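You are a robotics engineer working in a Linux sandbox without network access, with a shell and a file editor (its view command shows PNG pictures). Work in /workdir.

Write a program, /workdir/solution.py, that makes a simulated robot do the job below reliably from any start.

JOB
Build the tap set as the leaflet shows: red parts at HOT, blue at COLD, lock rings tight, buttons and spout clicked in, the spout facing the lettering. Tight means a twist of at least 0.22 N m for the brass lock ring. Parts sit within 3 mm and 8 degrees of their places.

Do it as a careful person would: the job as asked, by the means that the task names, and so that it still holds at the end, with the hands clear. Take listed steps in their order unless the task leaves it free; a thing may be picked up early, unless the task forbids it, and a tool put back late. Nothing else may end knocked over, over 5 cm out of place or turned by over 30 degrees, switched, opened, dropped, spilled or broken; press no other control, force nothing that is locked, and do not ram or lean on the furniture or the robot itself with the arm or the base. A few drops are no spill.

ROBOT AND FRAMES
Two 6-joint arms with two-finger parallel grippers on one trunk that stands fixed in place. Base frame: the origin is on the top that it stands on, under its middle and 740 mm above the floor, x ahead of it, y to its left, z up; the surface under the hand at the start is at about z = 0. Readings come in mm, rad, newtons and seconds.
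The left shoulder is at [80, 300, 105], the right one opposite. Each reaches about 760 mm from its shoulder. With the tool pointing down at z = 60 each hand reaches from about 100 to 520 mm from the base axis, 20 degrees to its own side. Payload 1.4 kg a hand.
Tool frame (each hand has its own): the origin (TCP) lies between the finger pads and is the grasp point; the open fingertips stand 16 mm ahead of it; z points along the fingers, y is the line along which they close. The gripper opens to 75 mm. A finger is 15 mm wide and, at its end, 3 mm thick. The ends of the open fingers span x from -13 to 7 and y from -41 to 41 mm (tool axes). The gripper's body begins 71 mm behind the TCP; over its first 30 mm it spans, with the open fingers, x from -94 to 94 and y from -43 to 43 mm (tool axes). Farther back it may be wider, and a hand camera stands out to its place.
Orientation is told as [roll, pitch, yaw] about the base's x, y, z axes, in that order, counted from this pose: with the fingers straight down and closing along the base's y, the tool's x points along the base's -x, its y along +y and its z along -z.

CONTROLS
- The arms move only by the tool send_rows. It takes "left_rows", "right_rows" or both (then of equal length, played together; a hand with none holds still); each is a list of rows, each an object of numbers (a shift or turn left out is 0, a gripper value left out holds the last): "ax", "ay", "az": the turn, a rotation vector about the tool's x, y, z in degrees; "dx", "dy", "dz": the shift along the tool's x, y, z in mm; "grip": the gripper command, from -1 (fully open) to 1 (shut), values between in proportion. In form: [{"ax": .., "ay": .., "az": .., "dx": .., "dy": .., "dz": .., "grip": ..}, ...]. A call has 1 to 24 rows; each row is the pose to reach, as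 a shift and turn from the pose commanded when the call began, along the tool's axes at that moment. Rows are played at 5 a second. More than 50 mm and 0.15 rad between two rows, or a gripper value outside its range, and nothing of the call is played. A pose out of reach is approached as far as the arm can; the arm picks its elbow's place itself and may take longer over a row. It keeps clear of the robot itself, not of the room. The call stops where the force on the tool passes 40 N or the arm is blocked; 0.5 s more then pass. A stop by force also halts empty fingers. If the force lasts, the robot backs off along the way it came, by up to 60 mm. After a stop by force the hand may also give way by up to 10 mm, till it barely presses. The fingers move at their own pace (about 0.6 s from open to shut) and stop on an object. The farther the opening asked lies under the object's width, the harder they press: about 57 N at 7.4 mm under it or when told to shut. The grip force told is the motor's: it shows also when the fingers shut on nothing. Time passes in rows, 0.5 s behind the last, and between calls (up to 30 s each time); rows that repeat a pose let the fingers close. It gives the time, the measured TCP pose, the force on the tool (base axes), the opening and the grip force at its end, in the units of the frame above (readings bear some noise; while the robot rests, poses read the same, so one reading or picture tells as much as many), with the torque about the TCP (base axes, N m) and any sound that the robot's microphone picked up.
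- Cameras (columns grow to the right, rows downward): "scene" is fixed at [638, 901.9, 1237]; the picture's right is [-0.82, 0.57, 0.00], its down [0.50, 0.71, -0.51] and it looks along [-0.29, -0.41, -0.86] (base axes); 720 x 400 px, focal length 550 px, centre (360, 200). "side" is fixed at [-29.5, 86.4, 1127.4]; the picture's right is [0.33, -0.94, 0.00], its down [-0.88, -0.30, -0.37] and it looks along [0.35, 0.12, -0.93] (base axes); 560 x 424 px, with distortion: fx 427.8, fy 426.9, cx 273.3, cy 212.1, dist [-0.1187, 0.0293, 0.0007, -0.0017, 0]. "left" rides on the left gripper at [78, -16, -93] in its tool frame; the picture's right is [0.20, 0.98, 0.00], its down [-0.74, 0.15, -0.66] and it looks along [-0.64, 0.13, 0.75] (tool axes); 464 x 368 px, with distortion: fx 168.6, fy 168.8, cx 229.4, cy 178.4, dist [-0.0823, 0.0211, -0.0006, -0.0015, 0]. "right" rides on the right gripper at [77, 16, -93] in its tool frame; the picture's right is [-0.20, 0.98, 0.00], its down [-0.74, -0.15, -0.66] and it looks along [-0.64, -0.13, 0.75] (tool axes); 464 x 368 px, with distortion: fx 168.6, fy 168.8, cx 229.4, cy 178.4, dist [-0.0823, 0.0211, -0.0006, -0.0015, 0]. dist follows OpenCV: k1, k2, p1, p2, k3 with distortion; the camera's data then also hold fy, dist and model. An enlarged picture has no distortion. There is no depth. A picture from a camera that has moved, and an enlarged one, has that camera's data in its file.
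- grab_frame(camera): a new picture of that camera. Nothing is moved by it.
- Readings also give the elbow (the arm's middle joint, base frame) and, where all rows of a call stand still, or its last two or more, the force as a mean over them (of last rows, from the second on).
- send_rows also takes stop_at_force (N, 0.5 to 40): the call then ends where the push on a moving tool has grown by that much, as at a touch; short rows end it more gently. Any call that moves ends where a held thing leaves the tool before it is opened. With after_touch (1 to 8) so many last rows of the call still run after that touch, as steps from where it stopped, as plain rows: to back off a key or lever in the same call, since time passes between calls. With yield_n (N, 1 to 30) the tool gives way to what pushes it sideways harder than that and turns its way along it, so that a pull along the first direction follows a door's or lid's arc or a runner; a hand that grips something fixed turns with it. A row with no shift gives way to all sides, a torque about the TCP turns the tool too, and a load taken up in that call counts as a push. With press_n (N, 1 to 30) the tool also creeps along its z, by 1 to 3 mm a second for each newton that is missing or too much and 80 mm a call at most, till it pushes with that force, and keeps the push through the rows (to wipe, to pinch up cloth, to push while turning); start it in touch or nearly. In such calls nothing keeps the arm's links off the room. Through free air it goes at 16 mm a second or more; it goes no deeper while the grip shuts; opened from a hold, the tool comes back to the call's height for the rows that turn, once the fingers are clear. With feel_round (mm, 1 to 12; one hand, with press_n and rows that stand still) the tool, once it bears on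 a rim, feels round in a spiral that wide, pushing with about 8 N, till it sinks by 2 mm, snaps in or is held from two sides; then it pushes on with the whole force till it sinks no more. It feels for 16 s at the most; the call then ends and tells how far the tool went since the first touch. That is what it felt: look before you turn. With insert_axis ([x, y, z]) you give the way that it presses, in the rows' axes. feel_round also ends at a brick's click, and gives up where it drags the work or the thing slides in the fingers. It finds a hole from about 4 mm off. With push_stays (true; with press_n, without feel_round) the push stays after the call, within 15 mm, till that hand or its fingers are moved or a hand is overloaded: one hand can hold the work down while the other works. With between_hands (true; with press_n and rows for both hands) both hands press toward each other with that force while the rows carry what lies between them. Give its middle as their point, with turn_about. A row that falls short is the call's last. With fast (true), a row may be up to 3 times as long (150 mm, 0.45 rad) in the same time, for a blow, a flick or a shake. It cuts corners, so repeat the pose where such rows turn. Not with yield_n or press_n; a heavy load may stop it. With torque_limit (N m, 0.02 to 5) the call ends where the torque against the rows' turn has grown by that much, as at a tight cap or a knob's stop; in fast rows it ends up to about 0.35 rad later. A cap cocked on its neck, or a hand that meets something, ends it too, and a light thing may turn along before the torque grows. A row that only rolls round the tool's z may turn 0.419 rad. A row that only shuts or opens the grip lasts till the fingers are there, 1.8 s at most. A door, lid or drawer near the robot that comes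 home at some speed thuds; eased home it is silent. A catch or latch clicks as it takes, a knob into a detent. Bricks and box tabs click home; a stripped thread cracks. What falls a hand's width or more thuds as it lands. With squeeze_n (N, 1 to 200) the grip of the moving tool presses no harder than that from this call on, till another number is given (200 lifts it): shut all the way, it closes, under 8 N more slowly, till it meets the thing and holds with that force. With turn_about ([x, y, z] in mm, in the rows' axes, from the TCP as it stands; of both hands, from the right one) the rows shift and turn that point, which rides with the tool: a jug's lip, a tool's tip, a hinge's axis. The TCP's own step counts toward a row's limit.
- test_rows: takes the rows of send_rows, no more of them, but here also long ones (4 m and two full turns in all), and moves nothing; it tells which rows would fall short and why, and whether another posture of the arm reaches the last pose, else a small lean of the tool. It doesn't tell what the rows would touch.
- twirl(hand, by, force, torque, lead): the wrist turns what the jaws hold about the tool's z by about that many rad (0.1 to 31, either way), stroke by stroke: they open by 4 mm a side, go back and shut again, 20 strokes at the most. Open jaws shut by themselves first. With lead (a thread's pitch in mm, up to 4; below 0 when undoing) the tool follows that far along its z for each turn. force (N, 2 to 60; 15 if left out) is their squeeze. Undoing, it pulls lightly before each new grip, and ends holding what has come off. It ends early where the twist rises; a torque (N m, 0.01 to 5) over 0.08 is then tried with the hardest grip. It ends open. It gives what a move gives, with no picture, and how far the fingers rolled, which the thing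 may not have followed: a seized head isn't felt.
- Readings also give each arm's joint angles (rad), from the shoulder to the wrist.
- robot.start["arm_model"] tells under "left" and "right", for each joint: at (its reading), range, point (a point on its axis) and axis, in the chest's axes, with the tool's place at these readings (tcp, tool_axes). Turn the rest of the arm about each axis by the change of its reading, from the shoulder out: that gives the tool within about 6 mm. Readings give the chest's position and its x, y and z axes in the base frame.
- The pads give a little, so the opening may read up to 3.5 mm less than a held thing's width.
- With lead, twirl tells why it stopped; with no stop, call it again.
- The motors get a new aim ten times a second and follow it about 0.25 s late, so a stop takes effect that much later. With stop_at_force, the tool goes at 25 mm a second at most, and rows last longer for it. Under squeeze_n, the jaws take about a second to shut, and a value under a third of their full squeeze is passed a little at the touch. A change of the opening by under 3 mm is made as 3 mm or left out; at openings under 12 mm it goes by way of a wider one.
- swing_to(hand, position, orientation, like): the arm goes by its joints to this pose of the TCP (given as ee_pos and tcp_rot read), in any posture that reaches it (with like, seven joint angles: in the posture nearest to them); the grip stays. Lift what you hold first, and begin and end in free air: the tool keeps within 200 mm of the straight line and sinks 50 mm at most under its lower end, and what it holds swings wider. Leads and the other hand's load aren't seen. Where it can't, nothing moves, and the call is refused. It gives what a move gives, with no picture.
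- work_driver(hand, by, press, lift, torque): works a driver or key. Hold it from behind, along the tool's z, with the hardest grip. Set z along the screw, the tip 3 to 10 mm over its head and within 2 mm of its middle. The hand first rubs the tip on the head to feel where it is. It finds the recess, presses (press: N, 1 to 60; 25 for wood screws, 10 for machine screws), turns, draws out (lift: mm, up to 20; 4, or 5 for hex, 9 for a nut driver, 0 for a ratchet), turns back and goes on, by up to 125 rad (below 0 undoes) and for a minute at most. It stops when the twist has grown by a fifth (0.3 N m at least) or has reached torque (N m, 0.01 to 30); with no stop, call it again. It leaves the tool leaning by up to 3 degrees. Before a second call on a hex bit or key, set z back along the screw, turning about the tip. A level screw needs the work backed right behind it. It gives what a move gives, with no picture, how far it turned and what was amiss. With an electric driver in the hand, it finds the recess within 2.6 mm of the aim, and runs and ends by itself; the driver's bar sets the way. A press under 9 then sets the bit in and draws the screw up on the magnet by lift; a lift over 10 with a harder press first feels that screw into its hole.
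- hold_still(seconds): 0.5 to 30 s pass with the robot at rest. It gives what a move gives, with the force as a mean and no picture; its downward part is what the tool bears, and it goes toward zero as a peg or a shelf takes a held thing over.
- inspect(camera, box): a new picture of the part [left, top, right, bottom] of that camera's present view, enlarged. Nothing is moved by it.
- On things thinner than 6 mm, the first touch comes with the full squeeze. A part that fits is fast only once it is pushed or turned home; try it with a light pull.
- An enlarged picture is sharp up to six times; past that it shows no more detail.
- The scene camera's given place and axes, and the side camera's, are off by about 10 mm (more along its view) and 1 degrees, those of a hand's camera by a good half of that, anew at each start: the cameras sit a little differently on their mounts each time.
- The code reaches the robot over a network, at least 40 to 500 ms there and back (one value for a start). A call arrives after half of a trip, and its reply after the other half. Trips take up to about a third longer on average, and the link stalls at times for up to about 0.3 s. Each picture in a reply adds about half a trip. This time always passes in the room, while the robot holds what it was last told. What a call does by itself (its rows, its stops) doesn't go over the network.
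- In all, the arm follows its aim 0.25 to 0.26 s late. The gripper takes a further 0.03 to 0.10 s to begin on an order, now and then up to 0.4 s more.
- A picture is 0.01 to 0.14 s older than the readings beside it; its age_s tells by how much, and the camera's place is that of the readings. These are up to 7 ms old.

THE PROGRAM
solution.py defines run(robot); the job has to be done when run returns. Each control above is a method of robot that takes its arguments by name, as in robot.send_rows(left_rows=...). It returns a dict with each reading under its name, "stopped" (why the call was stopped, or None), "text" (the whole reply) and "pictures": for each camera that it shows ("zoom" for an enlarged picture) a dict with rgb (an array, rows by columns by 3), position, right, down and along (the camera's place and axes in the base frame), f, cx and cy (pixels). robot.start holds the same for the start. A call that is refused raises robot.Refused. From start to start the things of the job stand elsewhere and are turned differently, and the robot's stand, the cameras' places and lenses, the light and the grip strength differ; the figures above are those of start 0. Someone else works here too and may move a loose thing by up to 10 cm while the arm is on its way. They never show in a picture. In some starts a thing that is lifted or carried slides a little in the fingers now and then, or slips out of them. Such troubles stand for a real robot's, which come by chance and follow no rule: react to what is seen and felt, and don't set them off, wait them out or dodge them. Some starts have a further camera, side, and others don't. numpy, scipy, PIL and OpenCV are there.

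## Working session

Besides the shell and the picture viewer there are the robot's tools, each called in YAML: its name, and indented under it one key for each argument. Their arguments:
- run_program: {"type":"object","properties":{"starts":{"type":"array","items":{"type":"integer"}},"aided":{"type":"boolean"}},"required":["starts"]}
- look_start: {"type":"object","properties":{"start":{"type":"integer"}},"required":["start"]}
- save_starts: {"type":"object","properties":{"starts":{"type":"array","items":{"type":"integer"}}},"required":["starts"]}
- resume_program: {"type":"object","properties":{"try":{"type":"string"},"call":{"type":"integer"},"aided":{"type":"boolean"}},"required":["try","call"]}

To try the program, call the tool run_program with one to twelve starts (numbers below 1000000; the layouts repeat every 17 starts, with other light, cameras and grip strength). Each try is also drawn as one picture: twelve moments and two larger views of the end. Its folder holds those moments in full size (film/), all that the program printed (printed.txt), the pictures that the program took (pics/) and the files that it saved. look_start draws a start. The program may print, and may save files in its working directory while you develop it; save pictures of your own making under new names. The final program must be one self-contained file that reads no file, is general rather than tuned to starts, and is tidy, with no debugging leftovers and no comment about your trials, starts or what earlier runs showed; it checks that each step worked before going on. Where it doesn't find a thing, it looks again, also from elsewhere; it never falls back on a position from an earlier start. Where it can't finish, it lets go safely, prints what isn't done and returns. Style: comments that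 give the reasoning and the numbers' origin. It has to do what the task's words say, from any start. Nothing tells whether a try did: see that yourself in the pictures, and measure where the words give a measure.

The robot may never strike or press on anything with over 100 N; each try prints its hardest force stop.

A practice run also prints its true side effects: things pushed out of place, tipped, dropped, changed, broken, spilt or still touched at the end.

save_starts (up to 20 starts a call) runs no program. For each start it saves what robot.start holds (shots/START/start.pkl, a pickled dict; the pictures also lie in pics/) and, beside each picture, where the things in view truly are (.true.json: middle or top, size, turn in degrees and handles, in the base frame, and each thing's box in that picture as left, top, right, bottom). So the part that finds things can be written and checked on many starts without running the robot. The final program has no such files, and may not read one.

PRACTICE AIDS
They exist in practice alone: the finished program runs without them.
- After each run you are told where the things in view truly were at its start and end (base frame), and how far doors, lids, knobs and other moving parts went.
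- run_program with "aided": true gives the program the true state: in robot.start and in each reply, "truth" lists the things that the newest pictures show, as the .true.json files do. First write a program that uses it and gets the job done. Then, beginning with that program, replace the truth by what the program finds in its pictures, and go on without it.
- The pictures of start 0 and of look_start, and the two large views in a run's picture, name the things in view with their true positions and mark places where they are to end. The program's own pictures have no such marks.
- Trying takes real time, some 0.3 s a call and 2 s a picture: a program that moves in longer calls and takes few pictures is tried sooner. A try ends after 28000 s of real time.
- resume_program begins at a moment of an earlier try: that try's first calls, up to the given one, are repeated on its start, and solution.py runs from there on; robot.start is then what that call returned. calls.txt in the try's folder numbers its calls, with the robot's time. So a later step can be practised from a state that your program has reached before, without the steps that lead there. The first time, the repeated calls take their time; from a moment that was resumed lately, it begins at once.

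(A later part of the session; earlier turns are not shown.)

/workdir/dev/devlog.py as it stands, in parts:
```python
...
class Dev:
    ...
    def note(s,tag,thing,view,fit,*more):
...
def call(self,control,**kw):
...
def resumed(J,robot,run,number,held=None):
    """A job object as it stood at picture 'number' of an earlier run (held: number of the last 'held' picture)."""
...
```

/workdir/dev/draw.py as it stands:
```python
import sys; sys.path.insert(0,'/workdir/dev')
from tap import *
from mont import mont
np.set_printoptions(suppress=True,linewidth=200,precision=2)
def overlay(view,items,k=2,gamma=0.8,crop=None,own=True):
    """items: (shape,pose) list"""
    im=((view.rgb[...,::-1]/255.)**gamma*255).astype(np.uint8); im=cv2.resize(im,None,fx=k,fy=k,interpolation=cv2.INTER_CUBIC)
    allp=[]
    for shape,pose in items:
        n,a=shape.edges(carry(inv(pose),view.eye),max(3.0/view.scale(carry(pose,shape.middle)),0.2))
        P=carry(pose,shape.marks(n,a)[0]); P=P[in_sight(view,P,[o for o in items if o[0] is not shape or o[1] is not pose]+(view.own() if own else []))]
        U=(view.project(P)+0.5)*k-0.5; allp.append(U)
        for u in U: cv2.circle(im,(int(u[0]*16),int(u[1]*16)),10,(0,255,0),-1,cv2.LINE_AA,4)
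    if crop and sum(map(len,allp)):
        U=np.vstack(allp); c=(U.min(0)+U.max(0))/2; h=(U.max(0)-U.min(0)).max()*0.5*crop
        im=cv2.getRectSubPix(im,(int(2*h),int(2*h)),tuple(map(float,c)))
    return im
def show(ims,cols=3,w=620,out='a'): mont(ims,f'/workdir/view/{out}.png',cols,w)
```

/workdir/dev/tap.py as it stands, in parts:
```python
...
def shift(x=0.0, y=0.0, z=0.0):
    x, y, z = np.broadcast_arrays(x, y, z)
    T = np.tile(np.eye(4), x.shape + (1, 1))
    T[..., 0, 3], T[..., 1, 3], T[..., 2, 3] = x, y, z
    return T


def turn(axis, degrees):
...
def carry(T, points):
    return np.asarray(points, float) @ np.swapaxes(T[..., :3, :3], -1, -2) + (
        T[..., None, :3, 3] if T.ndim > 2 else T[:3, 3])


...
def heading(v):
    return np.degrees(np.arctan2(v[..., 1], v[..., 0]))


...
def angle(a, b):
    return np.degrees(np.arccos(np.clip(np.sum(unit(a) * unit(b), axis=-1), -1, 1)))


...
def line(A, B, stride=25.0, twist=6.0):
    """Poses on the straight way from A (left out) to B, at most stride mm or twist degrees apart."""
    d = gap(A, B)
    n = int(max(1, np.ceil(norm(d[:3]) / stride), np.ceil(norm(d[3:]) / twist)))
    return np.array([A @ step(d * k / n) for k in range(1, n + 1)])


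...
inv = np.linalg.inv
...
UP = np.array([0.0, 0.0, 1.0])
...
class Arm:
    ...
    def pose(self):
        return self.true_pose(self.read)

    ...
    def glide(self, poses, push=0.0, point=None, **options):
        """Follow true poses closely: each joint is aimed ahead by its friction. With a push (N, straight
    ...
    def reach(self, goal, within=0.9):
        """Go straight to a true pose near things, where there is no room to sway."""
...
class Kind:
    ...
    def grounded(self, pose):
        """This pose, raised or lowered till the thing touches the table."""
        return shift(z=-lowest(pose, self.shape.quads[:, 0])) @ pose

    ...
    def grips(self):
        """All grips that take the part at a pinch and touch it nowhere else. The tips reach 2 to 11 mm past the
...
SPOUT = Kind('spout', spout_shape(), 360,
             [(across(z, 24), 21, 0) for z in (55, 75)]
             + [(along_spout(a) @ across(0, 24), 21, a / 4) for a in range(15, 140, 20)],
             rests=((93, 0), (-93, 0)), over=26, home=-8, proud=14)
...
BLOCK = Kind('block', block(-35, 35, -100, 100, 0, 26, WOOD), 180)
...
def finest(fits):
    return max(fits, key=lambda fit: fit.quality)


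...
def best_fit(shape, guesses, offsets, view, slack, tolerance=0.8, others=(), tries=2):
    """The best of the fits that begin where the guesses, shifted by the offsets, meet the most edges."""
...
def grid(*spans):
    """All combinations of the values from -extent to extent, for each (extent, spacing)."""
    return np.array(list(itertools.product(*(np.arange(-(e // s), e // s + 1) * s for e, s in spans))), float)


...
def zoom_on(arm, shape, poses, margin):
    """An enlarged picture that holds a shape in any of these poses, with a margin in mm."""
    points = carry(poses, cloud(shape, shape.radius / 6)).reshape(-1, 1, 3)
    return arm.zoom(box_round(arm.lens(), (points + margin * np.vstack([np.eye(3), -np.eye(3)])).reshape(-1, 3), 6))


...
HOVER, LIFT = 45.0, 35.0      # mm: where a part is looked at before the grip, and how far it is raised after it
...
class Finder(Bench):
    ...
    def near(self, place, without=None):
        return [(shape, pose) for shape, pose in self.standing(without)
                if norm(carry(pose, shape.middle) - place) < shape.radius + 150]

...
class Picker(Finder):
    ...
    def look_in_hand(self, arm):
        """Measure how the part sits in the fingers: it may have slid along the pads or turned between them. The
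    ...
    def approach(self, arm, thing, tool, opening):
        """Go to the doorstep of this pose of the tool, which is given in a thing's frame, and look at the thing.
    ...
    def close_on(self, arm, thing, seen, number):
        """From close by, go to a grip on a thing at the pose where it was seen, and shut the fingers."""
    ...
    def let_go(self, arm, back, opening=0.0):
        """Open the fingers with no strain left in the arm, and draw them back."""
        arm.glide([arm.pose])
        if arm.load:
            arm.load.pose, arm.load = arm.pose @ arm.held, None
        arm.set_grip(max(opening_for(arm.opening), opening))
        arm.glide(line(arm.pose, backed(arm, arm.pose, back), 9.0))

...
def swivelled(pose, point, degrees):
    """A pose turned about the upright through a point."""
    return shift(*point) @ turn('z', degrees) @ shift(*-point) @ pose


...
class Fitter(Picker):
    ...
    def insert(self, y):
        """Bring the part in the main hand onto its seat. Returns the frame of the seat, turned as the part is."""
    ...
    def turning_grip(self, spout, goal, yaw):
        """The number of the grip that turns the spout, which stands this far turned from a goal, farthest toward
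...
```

```bash
cd /workdir; cat > solution.py <<'EOF'
import sys; sys.path.insert(0,'/workdir/dev')
from devlog import *
class J(Dev,Fitter): pass
def state(j):
    r=j.link.call('grab_frame',camera='scene'); T={t['name']:t for t in r['truth']}
    b,s=T.get('valve block'),T.get('silver spout')
    return (b and 'B %s t%s'%(np.round(b['centre']).astype(int),b['tilt']))+(s and ' S z%.0f y%.0f t%s'%(s['centre'][2],s['yaw'],s['tilt']) or '') if b else 'noblock'
@guarded
def run(robot):
    j=resumed(J,robot,'057_start2021',151); arm=j.main
    sp=[t for t in j.things if t.kind is SPOUT][0]
    for k in range(12):
        seen=None
        for _ in range(4):
            number,_=j.turning_grip(sp,sp.pose,0.0)
            seen=j.approach(arm,sp,SPOUT.grips.before[number],37)
            if seen is not None: break
        j.close_on(arm,sp,seen,number); m='ABC'[k%3]; out=[m,state(j)]
        start=arm.pose
        if m!='A':
            j.look_in_hand(arm); P=arm.pose@arm.held; foot=carry(P,[0,0,10])
            up=shift(*foot)@turn('z',heading(P[:3,0]))@shift(z=-10)@inv(arm.held)
            out.append('tilt est %.1f'%angle(P[:3,2],UP)); arm.reach(up,0.8); out.append(state(j)); start=arm.pose
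        foot=carry(start@arm.held,[0,0,10])
        if m=='C': arm.glide([shift(z=z)@swivelled(start,foot,a) for z,a in zip(np.linspace(1,16,12),[4,8,0,-8,0,8,0,-8,0,8,0,0])])
        else: arm.glide(line(start,shift(z=16)@start,7.0))
        out.append('UP '+state(j)+' dz %.0f'%(arm.pose[2,3]-start[2,3]))
        arm.glide(line(arm.pose,shift(z=1)@start,4.0))
        by=[0,0,25,0,0,-25,0,0,-55,0,0,0][k]
        if by: arm.glide(swivelled(arm.pose,foot,np.linspace(0,by,8)[1:]))
        j.let_go(arm,HOVER,55); sp.pose=shift(z=5)@SPOUT.grounded(sp.pose)
        print(' | '.join(out))
EOF
```

```text
(no output)
```

resume_program:
  try: "runs/057_start2021"
  call: 752
  aided: true

```text
start 2021: the program ran to its end; ended at 1595 s after 302 calls; force stops 0; side effects: none; picture: runs/059_start2021/film.png
truly, at the start (base frame, mm): red valve middle [218.0, 205.0, 38.0], turned 20.0 degrees; silver bell cover middle [217.0, -433.0, 19.0], turned 169.0 degrees; gold cross handle middle [87.0, -626.0, 11.0], turned -61.0 degrees; blue valve middle [9.0, -122.0, 38.0], turned 21.0 degrees; silver bell cover middle [244.0, -559.0, 19.0], turned 166.0 degrees; gold cross handle middle [322.0, -260.0, 11.0], turned -133.0 degrees; gold spout collar middle [378.0, 91.0, 7.0], turned 115.0 degrees; brass lock ring middle [-19.0, 207.0, 8.0], turned 46.0 degrees; red button middle [122.0, -127.0, 6.0], turned 16.0 degrees; brass lock ring middle [162.0, 180.0, 8.0], turned 62.0 degrees; blue button middle [159.0, -238.0, 6.0], turned 140.0 degrees; silver spout middle [262.0, -9.0, 72.0], turned -2.0 degrees; tap set leaflet middle [518.0, -198.0, 133.0], turned -95.0 degrees; valve block middle [199.0, 33.0, 13.0], turned -92.0 degrees
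truly, at the end (base frame, mm): silver bell cover middle [238.0, -100.0, 75.0], turned -100.0 degrees; gold cross handle middle [239.0, -300.0, 105.0], turned 0.0 degrees; blue valve middle [239.0, -300.0, 86.0], turned 0.0 degrees; silver bell cover middle [239.0, -301.0, 75.0], turned -141.0 degrees; gold cross handle middle [239.0, -100.0, 105.0], turned 90.0 degrees; gold spout collar middle [239.0, -200.0, 63.0], turned 97.0 degrees; brass lock ring middle [239.0, -300.0, 69.0], turned -116.0 degrees; red button middle [238.0, -100.0, 122.0], turned -8.0 degrees; brass lock ring middle [239.0, -100.0, 69.0], turned 5.0 degrees; blue button middle [239.0, -300.0, 122.0], turned 138.0 degrees; silver spout middle [243.0, -16.0, 73.0], turned 3.0 degrees; valve block middle [176.0, 21.0, 13.0], turned -88.0 degrees; tap set leaflet middle [518.0, -198.0, 133.0], turned -95.0 degrees
A | B [200  33  13] t0 S z71 y56 t4 | UP B [198  28  20] t2 S z78 y56 t4 dz 8
B | B [200  30  13] t0 S z70 y56 t4 | tilt est 5.2 | B [200  30  13] t0 S z73 y55 t1 | UP B [199  30  13] t0 S z83 y55 t1 dz 10
C | B [200  31  13] t0 S z70 y55 t4 | tilt est 5.8 | B [200  31  13] t0 S z73 y55 t1 | UP B [197  31  13] t0 S z89 y56 t1 dz 16
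A | B [197  31  13] t0 S z71 y79 t3 | UP B [200  29  19] t1 S z78 y79 t3 dz 8
B | B [202  32  13] t0 S z71 y80 t3 | tilt est 7.7 | B [202  31  15] t3 S z75 y80 t6 | UP B [199  26  16] t2 S z83 y80 t5 dz 9
C | B [199  27  13] t0 S z71 y77 t3 | tilt est 18.4 | B [188  28  14] t1 S z75 y79 t6 | UP B [179  20  13] t0 S z79 y79 t4 dz 5
A | B [180  20  13] t0 S z70 y57 t4 | UP B [178  19  22] t1 S z79 y57 t4 dz 9
B | B [179  20  13] t0 S z70 y58 t4 | tilt est 5.8 | B [179  20  13] t0 S z74 y58 t2 | UP B [178  20  13] t0 S z86 y58 t1 dz 12
C | B [179  20  13] t0 S z70 y58 t4 | tilt est 5.2 | B [179  20  13] t0 S z74 y58 t1 | UP B [177  20  13] t0 S z89 y59 t1 dz 15
A | B [176  20  13] t0 S z72 y3 t3 | UP B [176  20  13] t0 S z83 y3 t2 dz 12
B | B [176  21  13] t0 S z72 y3 t3 | tilt est 3.2 | B [176  21  13] t0 S z73 y3 t1 | UP B [176  21  13] t0 S z87 y3 t1 dz 14
C | B [176  21  13] t0 S z72 y3 t2 | tilt est 0.9 | B [176  21  13] t0 S z71 y3 t2 | UP B [176  21  13] t0 S z84 y3 t2 dz 13
```

```bash
cd /workdir; awk '/STEP spout/{f=1} f' runs/057_start2015/log.txt | grep -v -E "spare|seat seat|try|score|seed" | head -16 | cut -c1-150; cat > solution.py <<'EOF'
import sys; sys.path.insert(0,'/workdir/dev')
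from devlog import *
class J(Dev,Fitter): pass
def state(j):
    r=j.link.call('grab_frame',camera='scene'); T={t['name']:t for t in r['truth']}
    b,s=T.get('valve block'),T.get('silver spout')
    return (b and 'B %s t%s'%(np.round(b['centre']).astype(int),b['tilt']))+(s and ' S z%.0f y%.0f t%s'%(s['centre'][2],s['yaw'],s['tilt']) or '') if b else 'noblock'
def check(j,arm,holder):
    view=zoom_on(arm,BLOCK.shape,holder.pose,15)
    others=[(SPOUT.shape,view.hand@arm.held)]+j.near(holder.middle,holder)
    F=[best_fit(BLOCK.shape,[shift(z=z)@holder.pose],grid((16,2),(16,2),(0,1)),view,[3,3,3,1.5,1.5,5],1.5,others) for z in (0,13,26)]
    j.note('block',holder,view,finest(F))
    return ' '.join('%.2f@%.0f'%(f.quality,f.pose[2,3]) for f in F),finest(F)
@guarded
def run(robot):
    j=resumed(J,robot,'057_start2021',151); arm=j.main
    sp=[t for t in j.things if t.kind is SPOUT][0]; holder=[t for t in j.things if t.kind is BLOCK][0]
    for k,(m,by) in enumerate([('A',0),('B',0),('B',25),('A',0),('B',0),('B',-50),('B',-30),('B',-35),('B',-35),('A',0),('B',0)]):
        seen=None
        for _ in range(4):
            number,_=j.turning_grip(sp,sp.pose,0.0)
            seen=j.approach(arm,sp,SPOUT.grips.before[number],37)
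            if seen is not None: break
        j.close_on(arm,sp,seen,number); out=[m,state(j)]
        if m!='A':
            pivot=arm.pose@arm.held@shift(z=10); arm.reach(pivot@turn('y',3.5)@inv(pivot)@arm.pose); out.append(state(j))
        start=arm.pose; foot=carry(start@arm.held,[0,0,10])
        arm.glide(line(start,shift(z=35 if m=='A' and k<5 else 18)@start,7.0))
        out.append('UP '+state(j)+' dz %.0f'%(arm.pose[2,3]-start[2,3])); txt,f=check(j,arm,holder); out.append(txt)
        holder.pose=shift(*f.pose[:2,3])@turn('z',heading(f.pose[:3,0]))
        arm.glide(line(arm.pose,shift(z=1)@start,4.0))
        if by: arm.glide(swivelled(arm.pose,foot,np.linspace(0,by,8)[1:]))
        j.let_go(arm,HOVER,55); sp.pose=shift(z=5)@SPOUT.grounded(sp.pose)
        print(' | '.join(out))
EOF
```

```text
1311 STEP spout 0.00
1311 costs 61.17 inf inf
1311 grip right spout [422.55  -4.17  60.29] lean 17.01 opening 37
1322 #151 seen spout 0.61 [-4.37 -8.31 -2.04 -1.83  3.61 -4.08]
1330 in [-0.04 -0.03 -0.27  0.04 -0.03  0.06]
1331 MOVED valve block [338.  32.  13.] -> [342.  36.  14.] yaw -89.0 -89.0 tilt 1 since 1330
1333 MOVED valve block [342.  36.  14.] -> [340.  34.  14.] yaw -89.0 -89.0 tilt 1 since 1331
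1335 MOVED valve block [340.  34.  14.] -> [335.  29.  13.] yaw -89.0 -89.0 tilt 0 since 1333
1335 #152 held spout 0.63 [ 5.88  0.58  3.09 -0.69 -4.53 -0.87] [ -9.8   24.21 101.96]
1348 #153 held spout 0.61 [ 1.19  3.98  1.45  2.21 -0.67  0.27] [-12.58  26.77  99.7 ]
1362 low [ 0.16  1.09  7.67 -0.   -0.66 -0.05] [-0.  0.]
1369 low [ 3.73  1.52  7.32 -0.11 -0.58 -0.05] [1.52 1.29]
1378 low [ 0.23  0.65  7.81 -0.28 -0.86  0.19] [-1.88  0.67]
1384 low [ 3.3  -2.15  7.54 -0.22 -0.69  0.13] [ 0.36 -1.97]
1394 low [ 1.77  0.81  7.76 -0.21 -0.63  0.01] [-0.36  1.97]
1398 low [ 0.3  -1.75  7.75 -0.15 -0.46  0.  ] [-1.52 -1.29]
```

resume_program:
  try: "runs/057_start2021"
  call: 752
  aided: true

```text
start 2021: the program ran to its end; ended at 1256 s after 29 calls; force stops 0; side effects: none; picture: runs/060_start2021/film.png
truly, at the start (base frame, mm): red valve middle [218.0, 205.0, 38.0], turned 20.0 degrees; silver bell cover middle [217.0, -433.0, 19.0], turned 169.0 degrees; gold cross handle middle [87.0, -626.0, 11.0], turned -61.0 degrees; blue valve middle [9.0, -122.0, 38.0], turned 21.0 degrees; silver bell cover middle [244.0, -559.0, 19.0], turned 166.0 degrees; gold cross handle middle [322.0, -260.0, 11.0], turned -133.0 degrees; gold spout collar middle [378.0, 91.0, 7.0], turned 115.0 degrees; brass lock ring middle [-19.0, 207.0, 8.0], turned 46.0 degrees; red button middle [122.0, -127.0, 6.0], turned 16.0 degrees; brass lock ring middle [162.0, 180.0, 8.0], turned 62.0 degrees; blue button middle [159.0, -238.0, 6.0], turned 140.0 degrees; silver spout middle [262.0, -9.0, 72.0], turned -2.0 degrees; tap set leaflet middle [518.0, -198.0, 133.0], turned -95.0 degrees; valve block middle [199.0, 33.0, 13.0], turned -92.0 degrees
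truly, at the end (base frame, mm): silver bell cover middle [238.0, -100.0, 75.0], turned -100.0 degrees; gold cross handle middle [239.0, -300.0, 105.0], turned 0.0 degrees; silver bell cover middle [239.0, -301.0, 75.0], turned -141.0 degrees; gold cross handle middle [239.0, -100.0, 105.0], turned 90.0 degrees; gold spout collar middle [239.0, -200.0, 63.0], turned 97.0 degrees; red button middle [238.0, -100.0, 122.0], turned -8.0 degrees; blue button middle [239.0, -300.0, 122.0], turned 138.0 degrees; silver spout middle [292.0, -39.0, 32.0], turned 24.0 degrees; valve block middle [200.0, 33.0, 13.0], turned -93.0 degrees; tap set leaflet middle [518.0, -198.0, 133.0], turned -95.0 degrees
A | B [202  34  13] t0 S z71 y55 t4 | UP B [200  33  13] t0 S z98 y55 t4 dz 28 | 0.72@-7 0.67@12 0.63@20
CRASH
```

```bash
cd /workdir && cp dev/final_055.py solution.py && ls && wc -l src/*.py && cat src/j_fit.py
```

```text
__pycache__
dev
pics
runs
shots
solution.py
src
start0
tru.py
view
   510 src/a_core.py
   103 src/b_shapes.py
   209 src/b_things.py
   186 src/c_fit.py
    51 src/d_colour.py
   137 src/e_room.py
    75 src/f_calib.py
   128 src/f_search.py
   311 src/g_bench.py
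   302 src/h_find.py
   211 src/i_work.py
   382 src/j_fit.py
  2605 total
# ----------------------------------------------------------------------------------------------
# Fitting
# ----------------------------------------------------------------------------------------------

TIGHT, RING_TIGHT = 0.22, 4.5      # N m, as the job asks; mm of a tight ring over the deck
HAND_SIDE, HAND_SWEEP = 60, 115      # mm that the fingers' roots stand out sideways and at most, with 10 to spare
PATIENCE = 4000      # s after which a step that has failed is not tried again; the job takes a third of that


def at_home(kind):
    """A finished part's pose in its seat's frame."""
    return shift(z=RING_TIGHT if kind is RING else kind.home)


def swivelled(pose, point, degrees):
    """A pose turned about the upright through a point."""
    return shift(*point) @ turn('z', degrees) @ shift(*-point) @ pose


def well_down(kind, place):
    """Whether a part with this pose in a seat's frame has entered that seat."""
    return norm(place[:2, 3]) < 4 and place[2, 3] < kind.home + kind.proud and place[2, 2] > 0.99


def nearest_home(kind, place):
    """The right pose nearest to this one, both in a seat's frame, and whether the part counts as there. The
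    limits are the job's 3 mm and 8 degrees, less about twice the error of the measurement."""
    homes = at_home(kind) @ kind.turns[:1 if kind is SPOUT else None]
    errors = gap(homes, place)
    best = norm(errors[:, 3:], axis=1).argmin()
    aside, high, askew = norm(errors[best, :2]), errors[best, 2], norm(errors[best, 3:6 if kind.period else 5])
    return homes[best], aside < 2.5 and high < 2.2 and askew < 6


class Fitter(Picker):
    """Fits the parts on the deck. A seat is named by its y in the deck's frame."""

    # -- looking

    def look_at_seat(self, y):
        """A seat's frame as the main arm's camera sees it, from the deck and what is fitted there: close round the
        seat, or else farther along. The picture tells the tilt less well than the calibration does; where it
        tells little at all, that alone is used."""
        arm, seat = self.main, self.deck @ shift(y=y)
        for span in (45, 135):
            here = [thing for thing in self.things if thing.fitted and abs(gap(seat, thing.pose)[1]) < span]
            shape = sum((thing.shape.moved(inv(seat) @ thing.pose) for thing in here), DECK.moved(shift(y=-y)))
            points = carry(seat, [*grid((58, 14.5), (span, 15), (0, 1)), (0, 0, 68)])
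            if arm.lens().inside(arm.lens().project(points)).mean() > 0.2:
                view = arm.zoom(box_round(arm.lens(), points, 2))
                others = [(thing.shape, arm.pose @ arm.held if thing is arm.load else thing.pose)
                          for thing in self.things if thing not in here]
                fit = Fit(shape, seat, [view], [2, 2, 1.5, 0.06, 0.06, 0.4], (2.5, 1.5, 0.8, 0.4, 0.2), others)
                self.note('seat', Thing(Kind('seat', shape, 0), seat), view, fit)
                if fit.quality > GOOD_FIT and norm(gap(seat, fit.pose)[:3]) < 6:
                    return fit.pose
        return seat

    def step_back(self, kind, y):
        """Take the main camera to a place near a seat from which it shows, at a slant, what may be on it."""
        arm, seat = self.main, self.deck @ shift(y=y)
        top = max(kind.home + kind.shape.high[2] + 3, 72)      # over the valve's pin at least
        spots = carry(seat, [(-40, 0, 3), (0, -40, 3), (0, 40, 3), (0, 0, top), (0, 0, top + 10)])
        poses, seen = self.lookouts(arm, spots)
        ways = (poses @ arm.mount)[:, :3, 3] - seat[:3, 3]
        merits = seen.mean(axis=1) ** 2 * np.minimum(angle(ways, UP), 35) / norm(ways, axis=1)
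        self.travel(arm, poses[merits.argmax()])

    def look_on_seat(self, thing, frame, rise, spin):
        """The pose, in a seat's frame, of a part that may stand there up to 'rise' mm higher than it should, and up
        to 'spin' degrees turned from how it was last; None if it is not seen. The fit is held to the seat's
        axis, which makes the height and the turn the more exact."""
        arm, kind = self.main, thing.kind
        deepest = LOOSE_SPOUT if kind is SPOUT and not self.link.clicked else at_home(kind)
        turned = frame @ turn('z', heading((inv(frame) @ thing.pose)[:3, 0]))
        guesses = turned @ turn('z', grid((spin * bool(kind.period), 5))[:, 0]) @ deepest
        view = zoom_on(arm, kind.shape, np.concatenate([guesses, shift(z=rise) @ guesses]), 6)
        others = [(DECK, frame @ shift(y=-gap(self.deck, frame)[1]))]
        others += [(other.shape, other.pose) for other in self.things if other.fitted]
        if kind is SPOUT:      # it may be cocked any way about the seat's rim
            guess, spread = shift(z=rise / 8) @ turned @ deepest, np.array([0.5, 0.5, rise / 4, 2.5, 2.5, spin / 2])
            fit = likeliest_fit(kind.shape, guess, turned @ shift(z=8), spread, view, others)
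        else:
            rises, slack = np.outer(np.arange(-2, rise), UP), [0.3, 0.3, 2, 1.5, 1.5, 5]
            fit = best_fit(kind.shape, guesses, rises, view, slack, others=others, tries=3)
        self.note('on', Thing(kind, turned @ deepest), view, fit)
        place = inv(frame) @ fit.pose
        # The spout's outline is like nothing else; the round parts are told from what is under them by their colour.
        right = kind is SPOUT or appearance(view, kind.shape, fit.pose, others + view.own())[1] > 0.3
        return place if right and fit.quality > GOOD_FIT and place[2, 3] > deepest[2, 3] - 4 else None

    def confirm(self, thing, y):
        """Check that a part that has been let go sits at its place. One picture may mislead, so a fault is
        believed only if it shows from two more places."""
        seat = self.deck @ shift(y=y)
        for again in range(3):
            if again or thing.kind is SPOUT:      # the spout is too large to be seen from right over it
                self.step_back(thing.kind, y)
            place = self.look_on_seat(thing, self.look_at_seat(y), 8, 8)
            if place is not None:
                home, there = nearest_home(thing.kind, place)
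                self.log('confirm', gap(home, place))
                thing.pose, thing.fitted = seat @ (home if there else place), there
                if there:
                    return
        raise Trouble('the %s does not sit at its place' % thing.kind.name)

    # -- putting on

    def insert(self, y):
        """Bring the part in the main hand onto its seat. Returns the frame of the seat, turned as the part is."""
        arm, kind = self.main, self.main.load.kind
        bottom = kind.home + (2 if kind is SPOUT else -2)      # the spout must not click in yet
        for radius in (2.0, 3.5, 2.0, 3.0):
            costs = self.seat_costs(kind, y, inv(arm.held)[None], self.heights(arm))[0]
            if not np.isfinite(costs.min()):
                raise Trouble('the %s sits too badly in the fingers to be fitted' % kind.name)
            turned = kind.turns[costs.argmin()]
            over = self.deck @ shift(y=y, z=kind.over) @ turned @ inv(arm.held)
            if norm(gap(arm.pose, over)[:3]) > 15:
                self.travel(arm, over)
            arm.settle(over, 1.5, 2)
            self.look_in_hand(arm)
            frame, height = self.look_at_seat(y) @ turned, kind.over - 7
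            # The chamfers lead a part in from 1.5 mm off. Where it stands on a rim instead, the soft arm cannot
            # rub it across, so it is raised and tried at six spots round about. The handle's square is also turned
            # a little.
            ways = turn('z', RANDOM.uniform(0, 60) + np.array([0, 120, 240, 60, 180, 300]))[:, :3, 0]
            spots = frame @ shift(*radius * ways.T) @ turn('z', (kind is HANDLE) * 2 * radius * ways[:, 0])
            for spot in [frame, *spots]:
                arm.reach(shift(z=height + 3) @ spot @ inv(arm.held), 0.6)
                height = self.lower(arm, spot, bottom)
                self.log('low', gap(frame, arm.pose @ arm.held), gap(frame, spot)[:2])
                if height < kind.home + kind.proud:
                    return frame
            arm.glide(line(arm.pose, shift(z=kind.over - height) @ arm.pose, 7.0))
        raise Trouble('the %s does not go onto its seat' % kind.name)

    def press(self, tool, frame, forces):
        """From this pose of the tool, push the part in the fingers straight down its seat, harder and harder till
        it clicks, and let go."""
        arm = self.main
        for force in forces:
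            if not self.link.clicked:
                arm.glide([tool] * 2, push=[force - 2, force], point=frame[:3, 3])
                self.log('press', force, self.link.readings[arm.name + '_ft_force'], gap(frame, arm.pose @ arm.held))
        self.let_go(arm, HOVER, seat_opening(arm.load.kind))
        if not self.link.clicked:
            raise Trouble('it has not clicked in')

    def tighten(self, ring, y):
        """Screw a ring down in strokes about its own axis, then draw it tight by the wrist's torque."""
        arm, seat = self.main, self.deck @ shift(y=y)
        facings = heading(seat[:3, 3] - arm.base) + np.arange(112, -113, -8)      # clockwise from above
        tools = tool_at(np.tile(carry(seat, [0, 0, RING.home + 2 + TIP]), (len(facings), 1)), facings)
        deepest = shift(z=RING_TIGHT - RING.home) @ tools
        heights, points = self.heights(arm, ring), hand_cloud(50)
        # A spout that stands in the block may leave the hand little room; then short strokes are the better.
        bulk = points[points[:, 2] < -30]
        spare = sum(heights.clearance(deepest, bulk, margin) > margin - 2 for margin in (2, 6, 10, 14))
        spare *= (arm.room(deepest) > 4) & (heights.clearance(deepest, points, 2) > 0)
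        strokes = [np.arange(first, first + count) for count in range(4, 18) for first in range(len(spare) - count + 1)]
        middle = len(spare) // 2
        stroke = max(strokes, key=lambda arc: spare[arc].min() ** 2 * (len(arc) - 1.5 - 0.1 * abs(arc.mean() - middle)))
        self.log('stroke', facings[stroke[[0, -1]]], spare[stroke].min())
        if not spare[stroke].min():
            raise Trouble('there is no room to turn the lock ring')
        arm.set_grip(50)
        self.travel(arm, shift(z=HOVER) @ tools[stroke[len(stroke) // 2]])
        seen = self.look_at_seat(y)
        arm.reach(shift(z=20) @ seen @ inv(seat) @ tools[stroke[len(stroke) // 2]], 1.5)
        tools, seat, turned = shift(*seen[:3, 3] - seat[:3, 3]) @ tools[stroke], seen, 0.0
        arm.reach(tools[len(tools) // 2], 1.5)
        for _ in range(int(6 * 360 / (8 * len(tools) - 8))):      # the thread has a little over three turns
            sunk = shift(z=-min(turned / 360 * 1.5, RING.home - RING_TIGHT))      # its pitch is 1.5 mm
            back = wrap(heading(-tools[0, :3, 0]) - heading(-arm.pose[:3, 0]))
            arm.follow(swivelled(sunk @ tools[0], seat[:3, 3], np.linspace(-back, 0, int(abs(back) / 8) + 2)[1:]), 0)
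            arm.reach(sunk @ tools[0], 1.5)
            arm.set_grip(0, squeeze_n=22)      # with this squeeze the pads slip before the thread is strained
            try:
                arm.glide(sunk @ tools[1:], push=2.0, torque_limit=0.2)
                turned += 8 * len(tools) - 8
                self.log('stroke', turned, self.link.readings[arm.name + '_torque'], arm.opening)
            except Stopped:
                self.log('stroke stopped', turned, self.link.readings[arm.name + '_torque'])
                arm.set_grip(50)
                arm.reach(sunk @ tools[len(tools) // 3], 1.0)
                if self.draw_tight(sunk @ tools[len(tools) // 3]):
                    return arm.reach(shift(z=25) @ arm.pose, 2.0)
            arm.set_grip(50)
        raise Trouble('the lock ring does not get tight')

    def draw_tight(self, tool):
        """With the full grip, turn on by small steps till the twist is twice what is asked for, which leaves
        room for the wrist's friction of up to 0.1 N m in the reading."""
        arm, tight = self.main, False
        arm.set_grip(0, squeeze_n=FULL_GRIP)
        for degrees in np.arange(2, 31, 2):
            arm.glide([tool @ turn('z', degrees)])
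            twist = self.link.readings[arm.name + '_torque'][2]
            self.log('tight', degrees, twist)
            tight = twist > 2 * TIGHT
            if tight:
                break
        arm.glide([arm.pose])
        arm.set_grip(50)
        return tight

    def turn_home(self, spout):
        """Take the spout, which stands loosely in its seat, from above, and turn it to the lettering in as many
        grips as that takes. Only then is it pushed home, since it no longer swivels once it has clicked."""
        arm = self.main
        for left in range(7, -1, -1):
            yaw = heading((inv(self.deck) @ spout.pose)[:3, 0])
            spout.pose = self.deck @ turn('z', yaw) @ LOOSE_SPOUT
            number, end = self.turning_grip(spout, self.deck @ at_home(SPOUT), yaw)
            if not self.go_over(arm, spout, spout.pose @ SPOUT.grips.before[number], SPOUT.grips.openings[number]):
                continue
            frame = self.look_at_seat(0.0)
            place = self.look_on_seat(spout, frame, 8, 20)
            if place is None:
                raise Trouble('the spout is not seen on its seat')
            if abs(wrap(heading(place[:3, 0]) - yaw)) > 10:      # it has swivelled, so the grip needs thinking over
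                spout.pose = frame @ place
                continue
            self.close_on(arm, spout, frame @ place, number)
            # It clicks in only if it is upright within a degree or so.
            turns = np.linspace(yaw + wrap(heading(place[:3, 0]) - yaw), end, int(abs(yaw - end) / 5) + 2)
            cocked = norm(gap(turn('z', turns[0]) @ LOOSE_SPOUT, place)[2:5]) > 3      # then its turn is seen less well
            self.log('turn spout', yaw, turns[0], end, gap(turn('z', turns[0]) @ LOOSE_SPOUT, place), SPOUT.grips.after[number, :3, 3])
            tools = frame @ turn('z', turns) @ shift(z=max(place[2, 3], SPOUT.home + 2)) @ inv(arm.held)
            arm.glide([*line(arm.pose, tools[0], 2.5, 1.5), *tools[1:]])
            if end == 0 and not (cocked and left > 4):
                home = frame @ shift(z=SPOUT.home) @ inv(arm.held)
                arm.reach(shift(z=2) @ home, 0.6)
                return self.press(home, frame, (8, 13, 18, 23, 28, 33))
            self.let_go(arm, HOVER, seat_opening(SPOUT))
        raise Trouble('the spout cannot be turned to the lettering')

    def turning_grip(self, spout, goal, yaw):
        """The number of the grip that turns the spout, which stands this far turned from a goal, farthest toward
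        that, and the turn that is left then. It is near the spigot's axis, since a push anywhere else would cock
        the spout."""
        arm, grips = self.main, SPOUT.grips
        numbers, costs = self.best_grips(arm, spout, 0.8 * norm(grips.after[:, :2, 3], axis=1))
        if not len(numbers):
            raise Trouble('the spout cannot be taken where it stands')
        picks = np.unique(np.round(np.geomspace(1, len(numbers), 400)).astype(int) - 1)
        turns = np.linspace(yaw, 0, int(abs(yaw) / 6) + 2)
        tools = goal @ turn('z', turns) @ grips.after[numbers[picks], None]
        heights = self.heights(arm, spout)
        ways = self.pose_costs(arm, tools.reshape(-1, 4, 4), seat_opening(SPOUT), heights, (0, HOVER))
        ways = ways.reshape(len(picks), -1)
        steps = np.maximum(np.cumprod(ways < 120, axis=1).sum(axis=1), 1)
        ends, left = ways[np.arange(len(picks)), steps - 1].clip(0, 120), len(turns) - steps
        best = np.argmin(costs[picks] + ends + 10 * left + 60 * (left > 0))
        return numbers[picks[best]], turns[steps[best] - 1]

    def make_room(self, y, needed):
        """A spout that stands in the block is as high as the fingers' roots are when they work at a seat. If its
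        arch is nearer to this seat than needed, swivel it in its hole till it is beyond the hand's sweep."""
        arm, opening, turns = self.main, seat_opening(SPOUT), np.array(sorted(range(-170, 181, 10), key=abs))
        seats, arch = carry(self.deck, [(0, y, 0), (0, 0, 0), (0, -y, 0)]), TUBE[6:, :3, 3]
        spout = next((thing for thing in self.things if thing.kind is SPOUT and thing.pose[2, 2] > 0.95), None)
        for _ in range(5 if spout else 0):
            poses = swivelled(spout.pose, spout.pose[:3, 3], turns)
            rooms = norm(carry(poses, arch)[:, :, None, :2] - seats[:, :2], axis=-1).min(axis=1) - TUBE_RADII[-1]
            free = self.heights(arm, spout).clearance(poses, arch, 24) > TUBE_RADII[-1]
            best = np.argmax(np.minimum(rooms.min(axis=1), HAND_SWEEP) * free - 0.1 * np.abs(turns))
            self.log('room', rooms[0], turns[best], rooms[best])
            if rooms[0, 0] > needed or not turns[best]:
                break
            number, left = self.turning_grip(spout, poses[best], -turns[best])
            seen = self.approach(arm, spout, SPOUT.grips.before[number], opening)
            if seen is not None:
                self.close_on(arm, spout, seen, number)
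                by = turns[best] + left
                with contextlib.suppress(Stopped):      # the look after it tells how far it has come
                    arm.glide(swivelled(arm.pose, seen[:3, 3], np.linspace(0, by, int(abs(by) / 5) + 2)[1:]))
                self.let_go(arm, HOVER, opening)
                self.pinpoint(arm, spout)
        self.busy = None

    # -- the job

    def seated(self, kind, y):
        """The part of this kind that an earlier attempt has left on this seat and that need not come off again."""
        for thing in self.things:
            place = inv(self.deck @ shift(y=y)) @ thing.pose
            if thing.kind is kind and well_down(kind, place):
                good = self.link.clicked if kind in BUTTONS else kind in (RING, SPOUT) or nearest_home(kind, place)[1]
                return thing if good else None

    def fit(self, kind, y):
        thing = self.seated(kind, y)
        if not thing:
            thing, self.link.sounds = self.fetch(kind, y), ''
            frame = self.insert(y)
            if kind in BUTTONS:
                self.press(self.main.pose, frame, (6, 10, 14, 19, 25))
            else:
                self.let_go(self.main, HOVER if kind is SPOUT else 25, seat_opening(kind))
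        self.busy = self.main, thing
        if kind is RING:
            self.tighten(thing, y)
        if kind is SPOUT and not self.link.clicked:
            self.turn_home(thing)
        self.confirm(thing, y)

    def free_hand(self, y):
        """After a mishap: get the hand empty and clear. Returns the part that it was dealing with, if the place
        of that is now in doubt."""
        for arm in self.arms:
            arm.anchor()
        if not self.busy:
            return None
        arm, thing = self.busy
        if arm.load and holds(arm) and not well_down(thing.kind, inv(self.deck @ shift(y=y)) @ arm.pose @ arm.held):
            return self.put_aside(arm)
        if arm.load and not holds(arm):      # it has slipped out, and lies somewhere below
            thing.pose, arm.load = thing.kind.grounded(arm.pose @ arm.held), None
        with contextlib.suppress(Stopped):      # the next route leads on from wherever the hand has got to
            self.let_go(arm, HOVER)
        return thing

    def find_again(self, thing, y):
        """Look for a part on its seat, if it was last near that, and else round its last place."""
        kind, seat = thing.kind, self.deck @ shift(y=y)
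        if norm(gap(seat, thing.pose)[:2]) < 40:
            thing.pose = seat @ shift(z=kind.home) @ turn('z', heading((inv(seat) @ thing.pose)[:3, 0]))
            for _ in range(3):
                self.step_back(kind, y)
                place = self.look_on_seat(thing, self.look_at_seat(y), kind.over - kind.home - 6, 45)
                if place is not None:
                    thing.pose = seat @ place
                    return
        self.search_anew(thing)

    def attempt(self, kind, y):
        self.busy, self.link.sounds = None, ''
        for again in range(8):
            try:
                doubtful = self.free_hand(y) if again else None
                if doubtful:
                    self.find_again(doubtful, y)
                self.log('STEP', kind.name, y)
                if kind is not SPOUT and again < 4:      # after a mishap, more room is worth the trouble
                    self.make_room(y, HAND_SWEEP - 15 if again else HAND_SIDE)
                return self.fit(kind, y)
            except MISHAPS as trouble:
                print('%s: %s' % (kind.name, trouble))
                self.log('TROUBLE', trouble)
                if self.link.readings['clock'] > PATIENCE:
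                    break
        with contextlib.suppress(*MISHAPS):
            self.free_hand(y)
        raise Trouble('the %s is not fitted, nor is any part that comes after it' % kind.name)

    def build(self):
        self.begin()
        self.search(14)
        if not self.hot_side:
            raise Trouble('the lettering is not seen')
        hot = SEAT_PITCH * np.sign(self.hot_side)
        self.log('hot', self.hot_side)
        self.note('map', None, None, None)
        for at_hot, at_cold in VALVES, (RING, RING), (BELL, BELL), (HANDLE, HANDLE), BUTTONS:
            self.attempt(at_hot, hot)
            self.attempt(at_cold, -hot)
        self.attempt(COLLAR, 0.0)
        self.attempt(SPOUT, 0.0)


def run(robot):
    job = Fitter(robot)
    try:
        job.build()
        print('The tap set is built.')
    except MISHAPS as trouble:
        print('Not done: %s.' % trouble)
    if job.main:
        job.go_to_look(job.main, job.parked(job.main))
```

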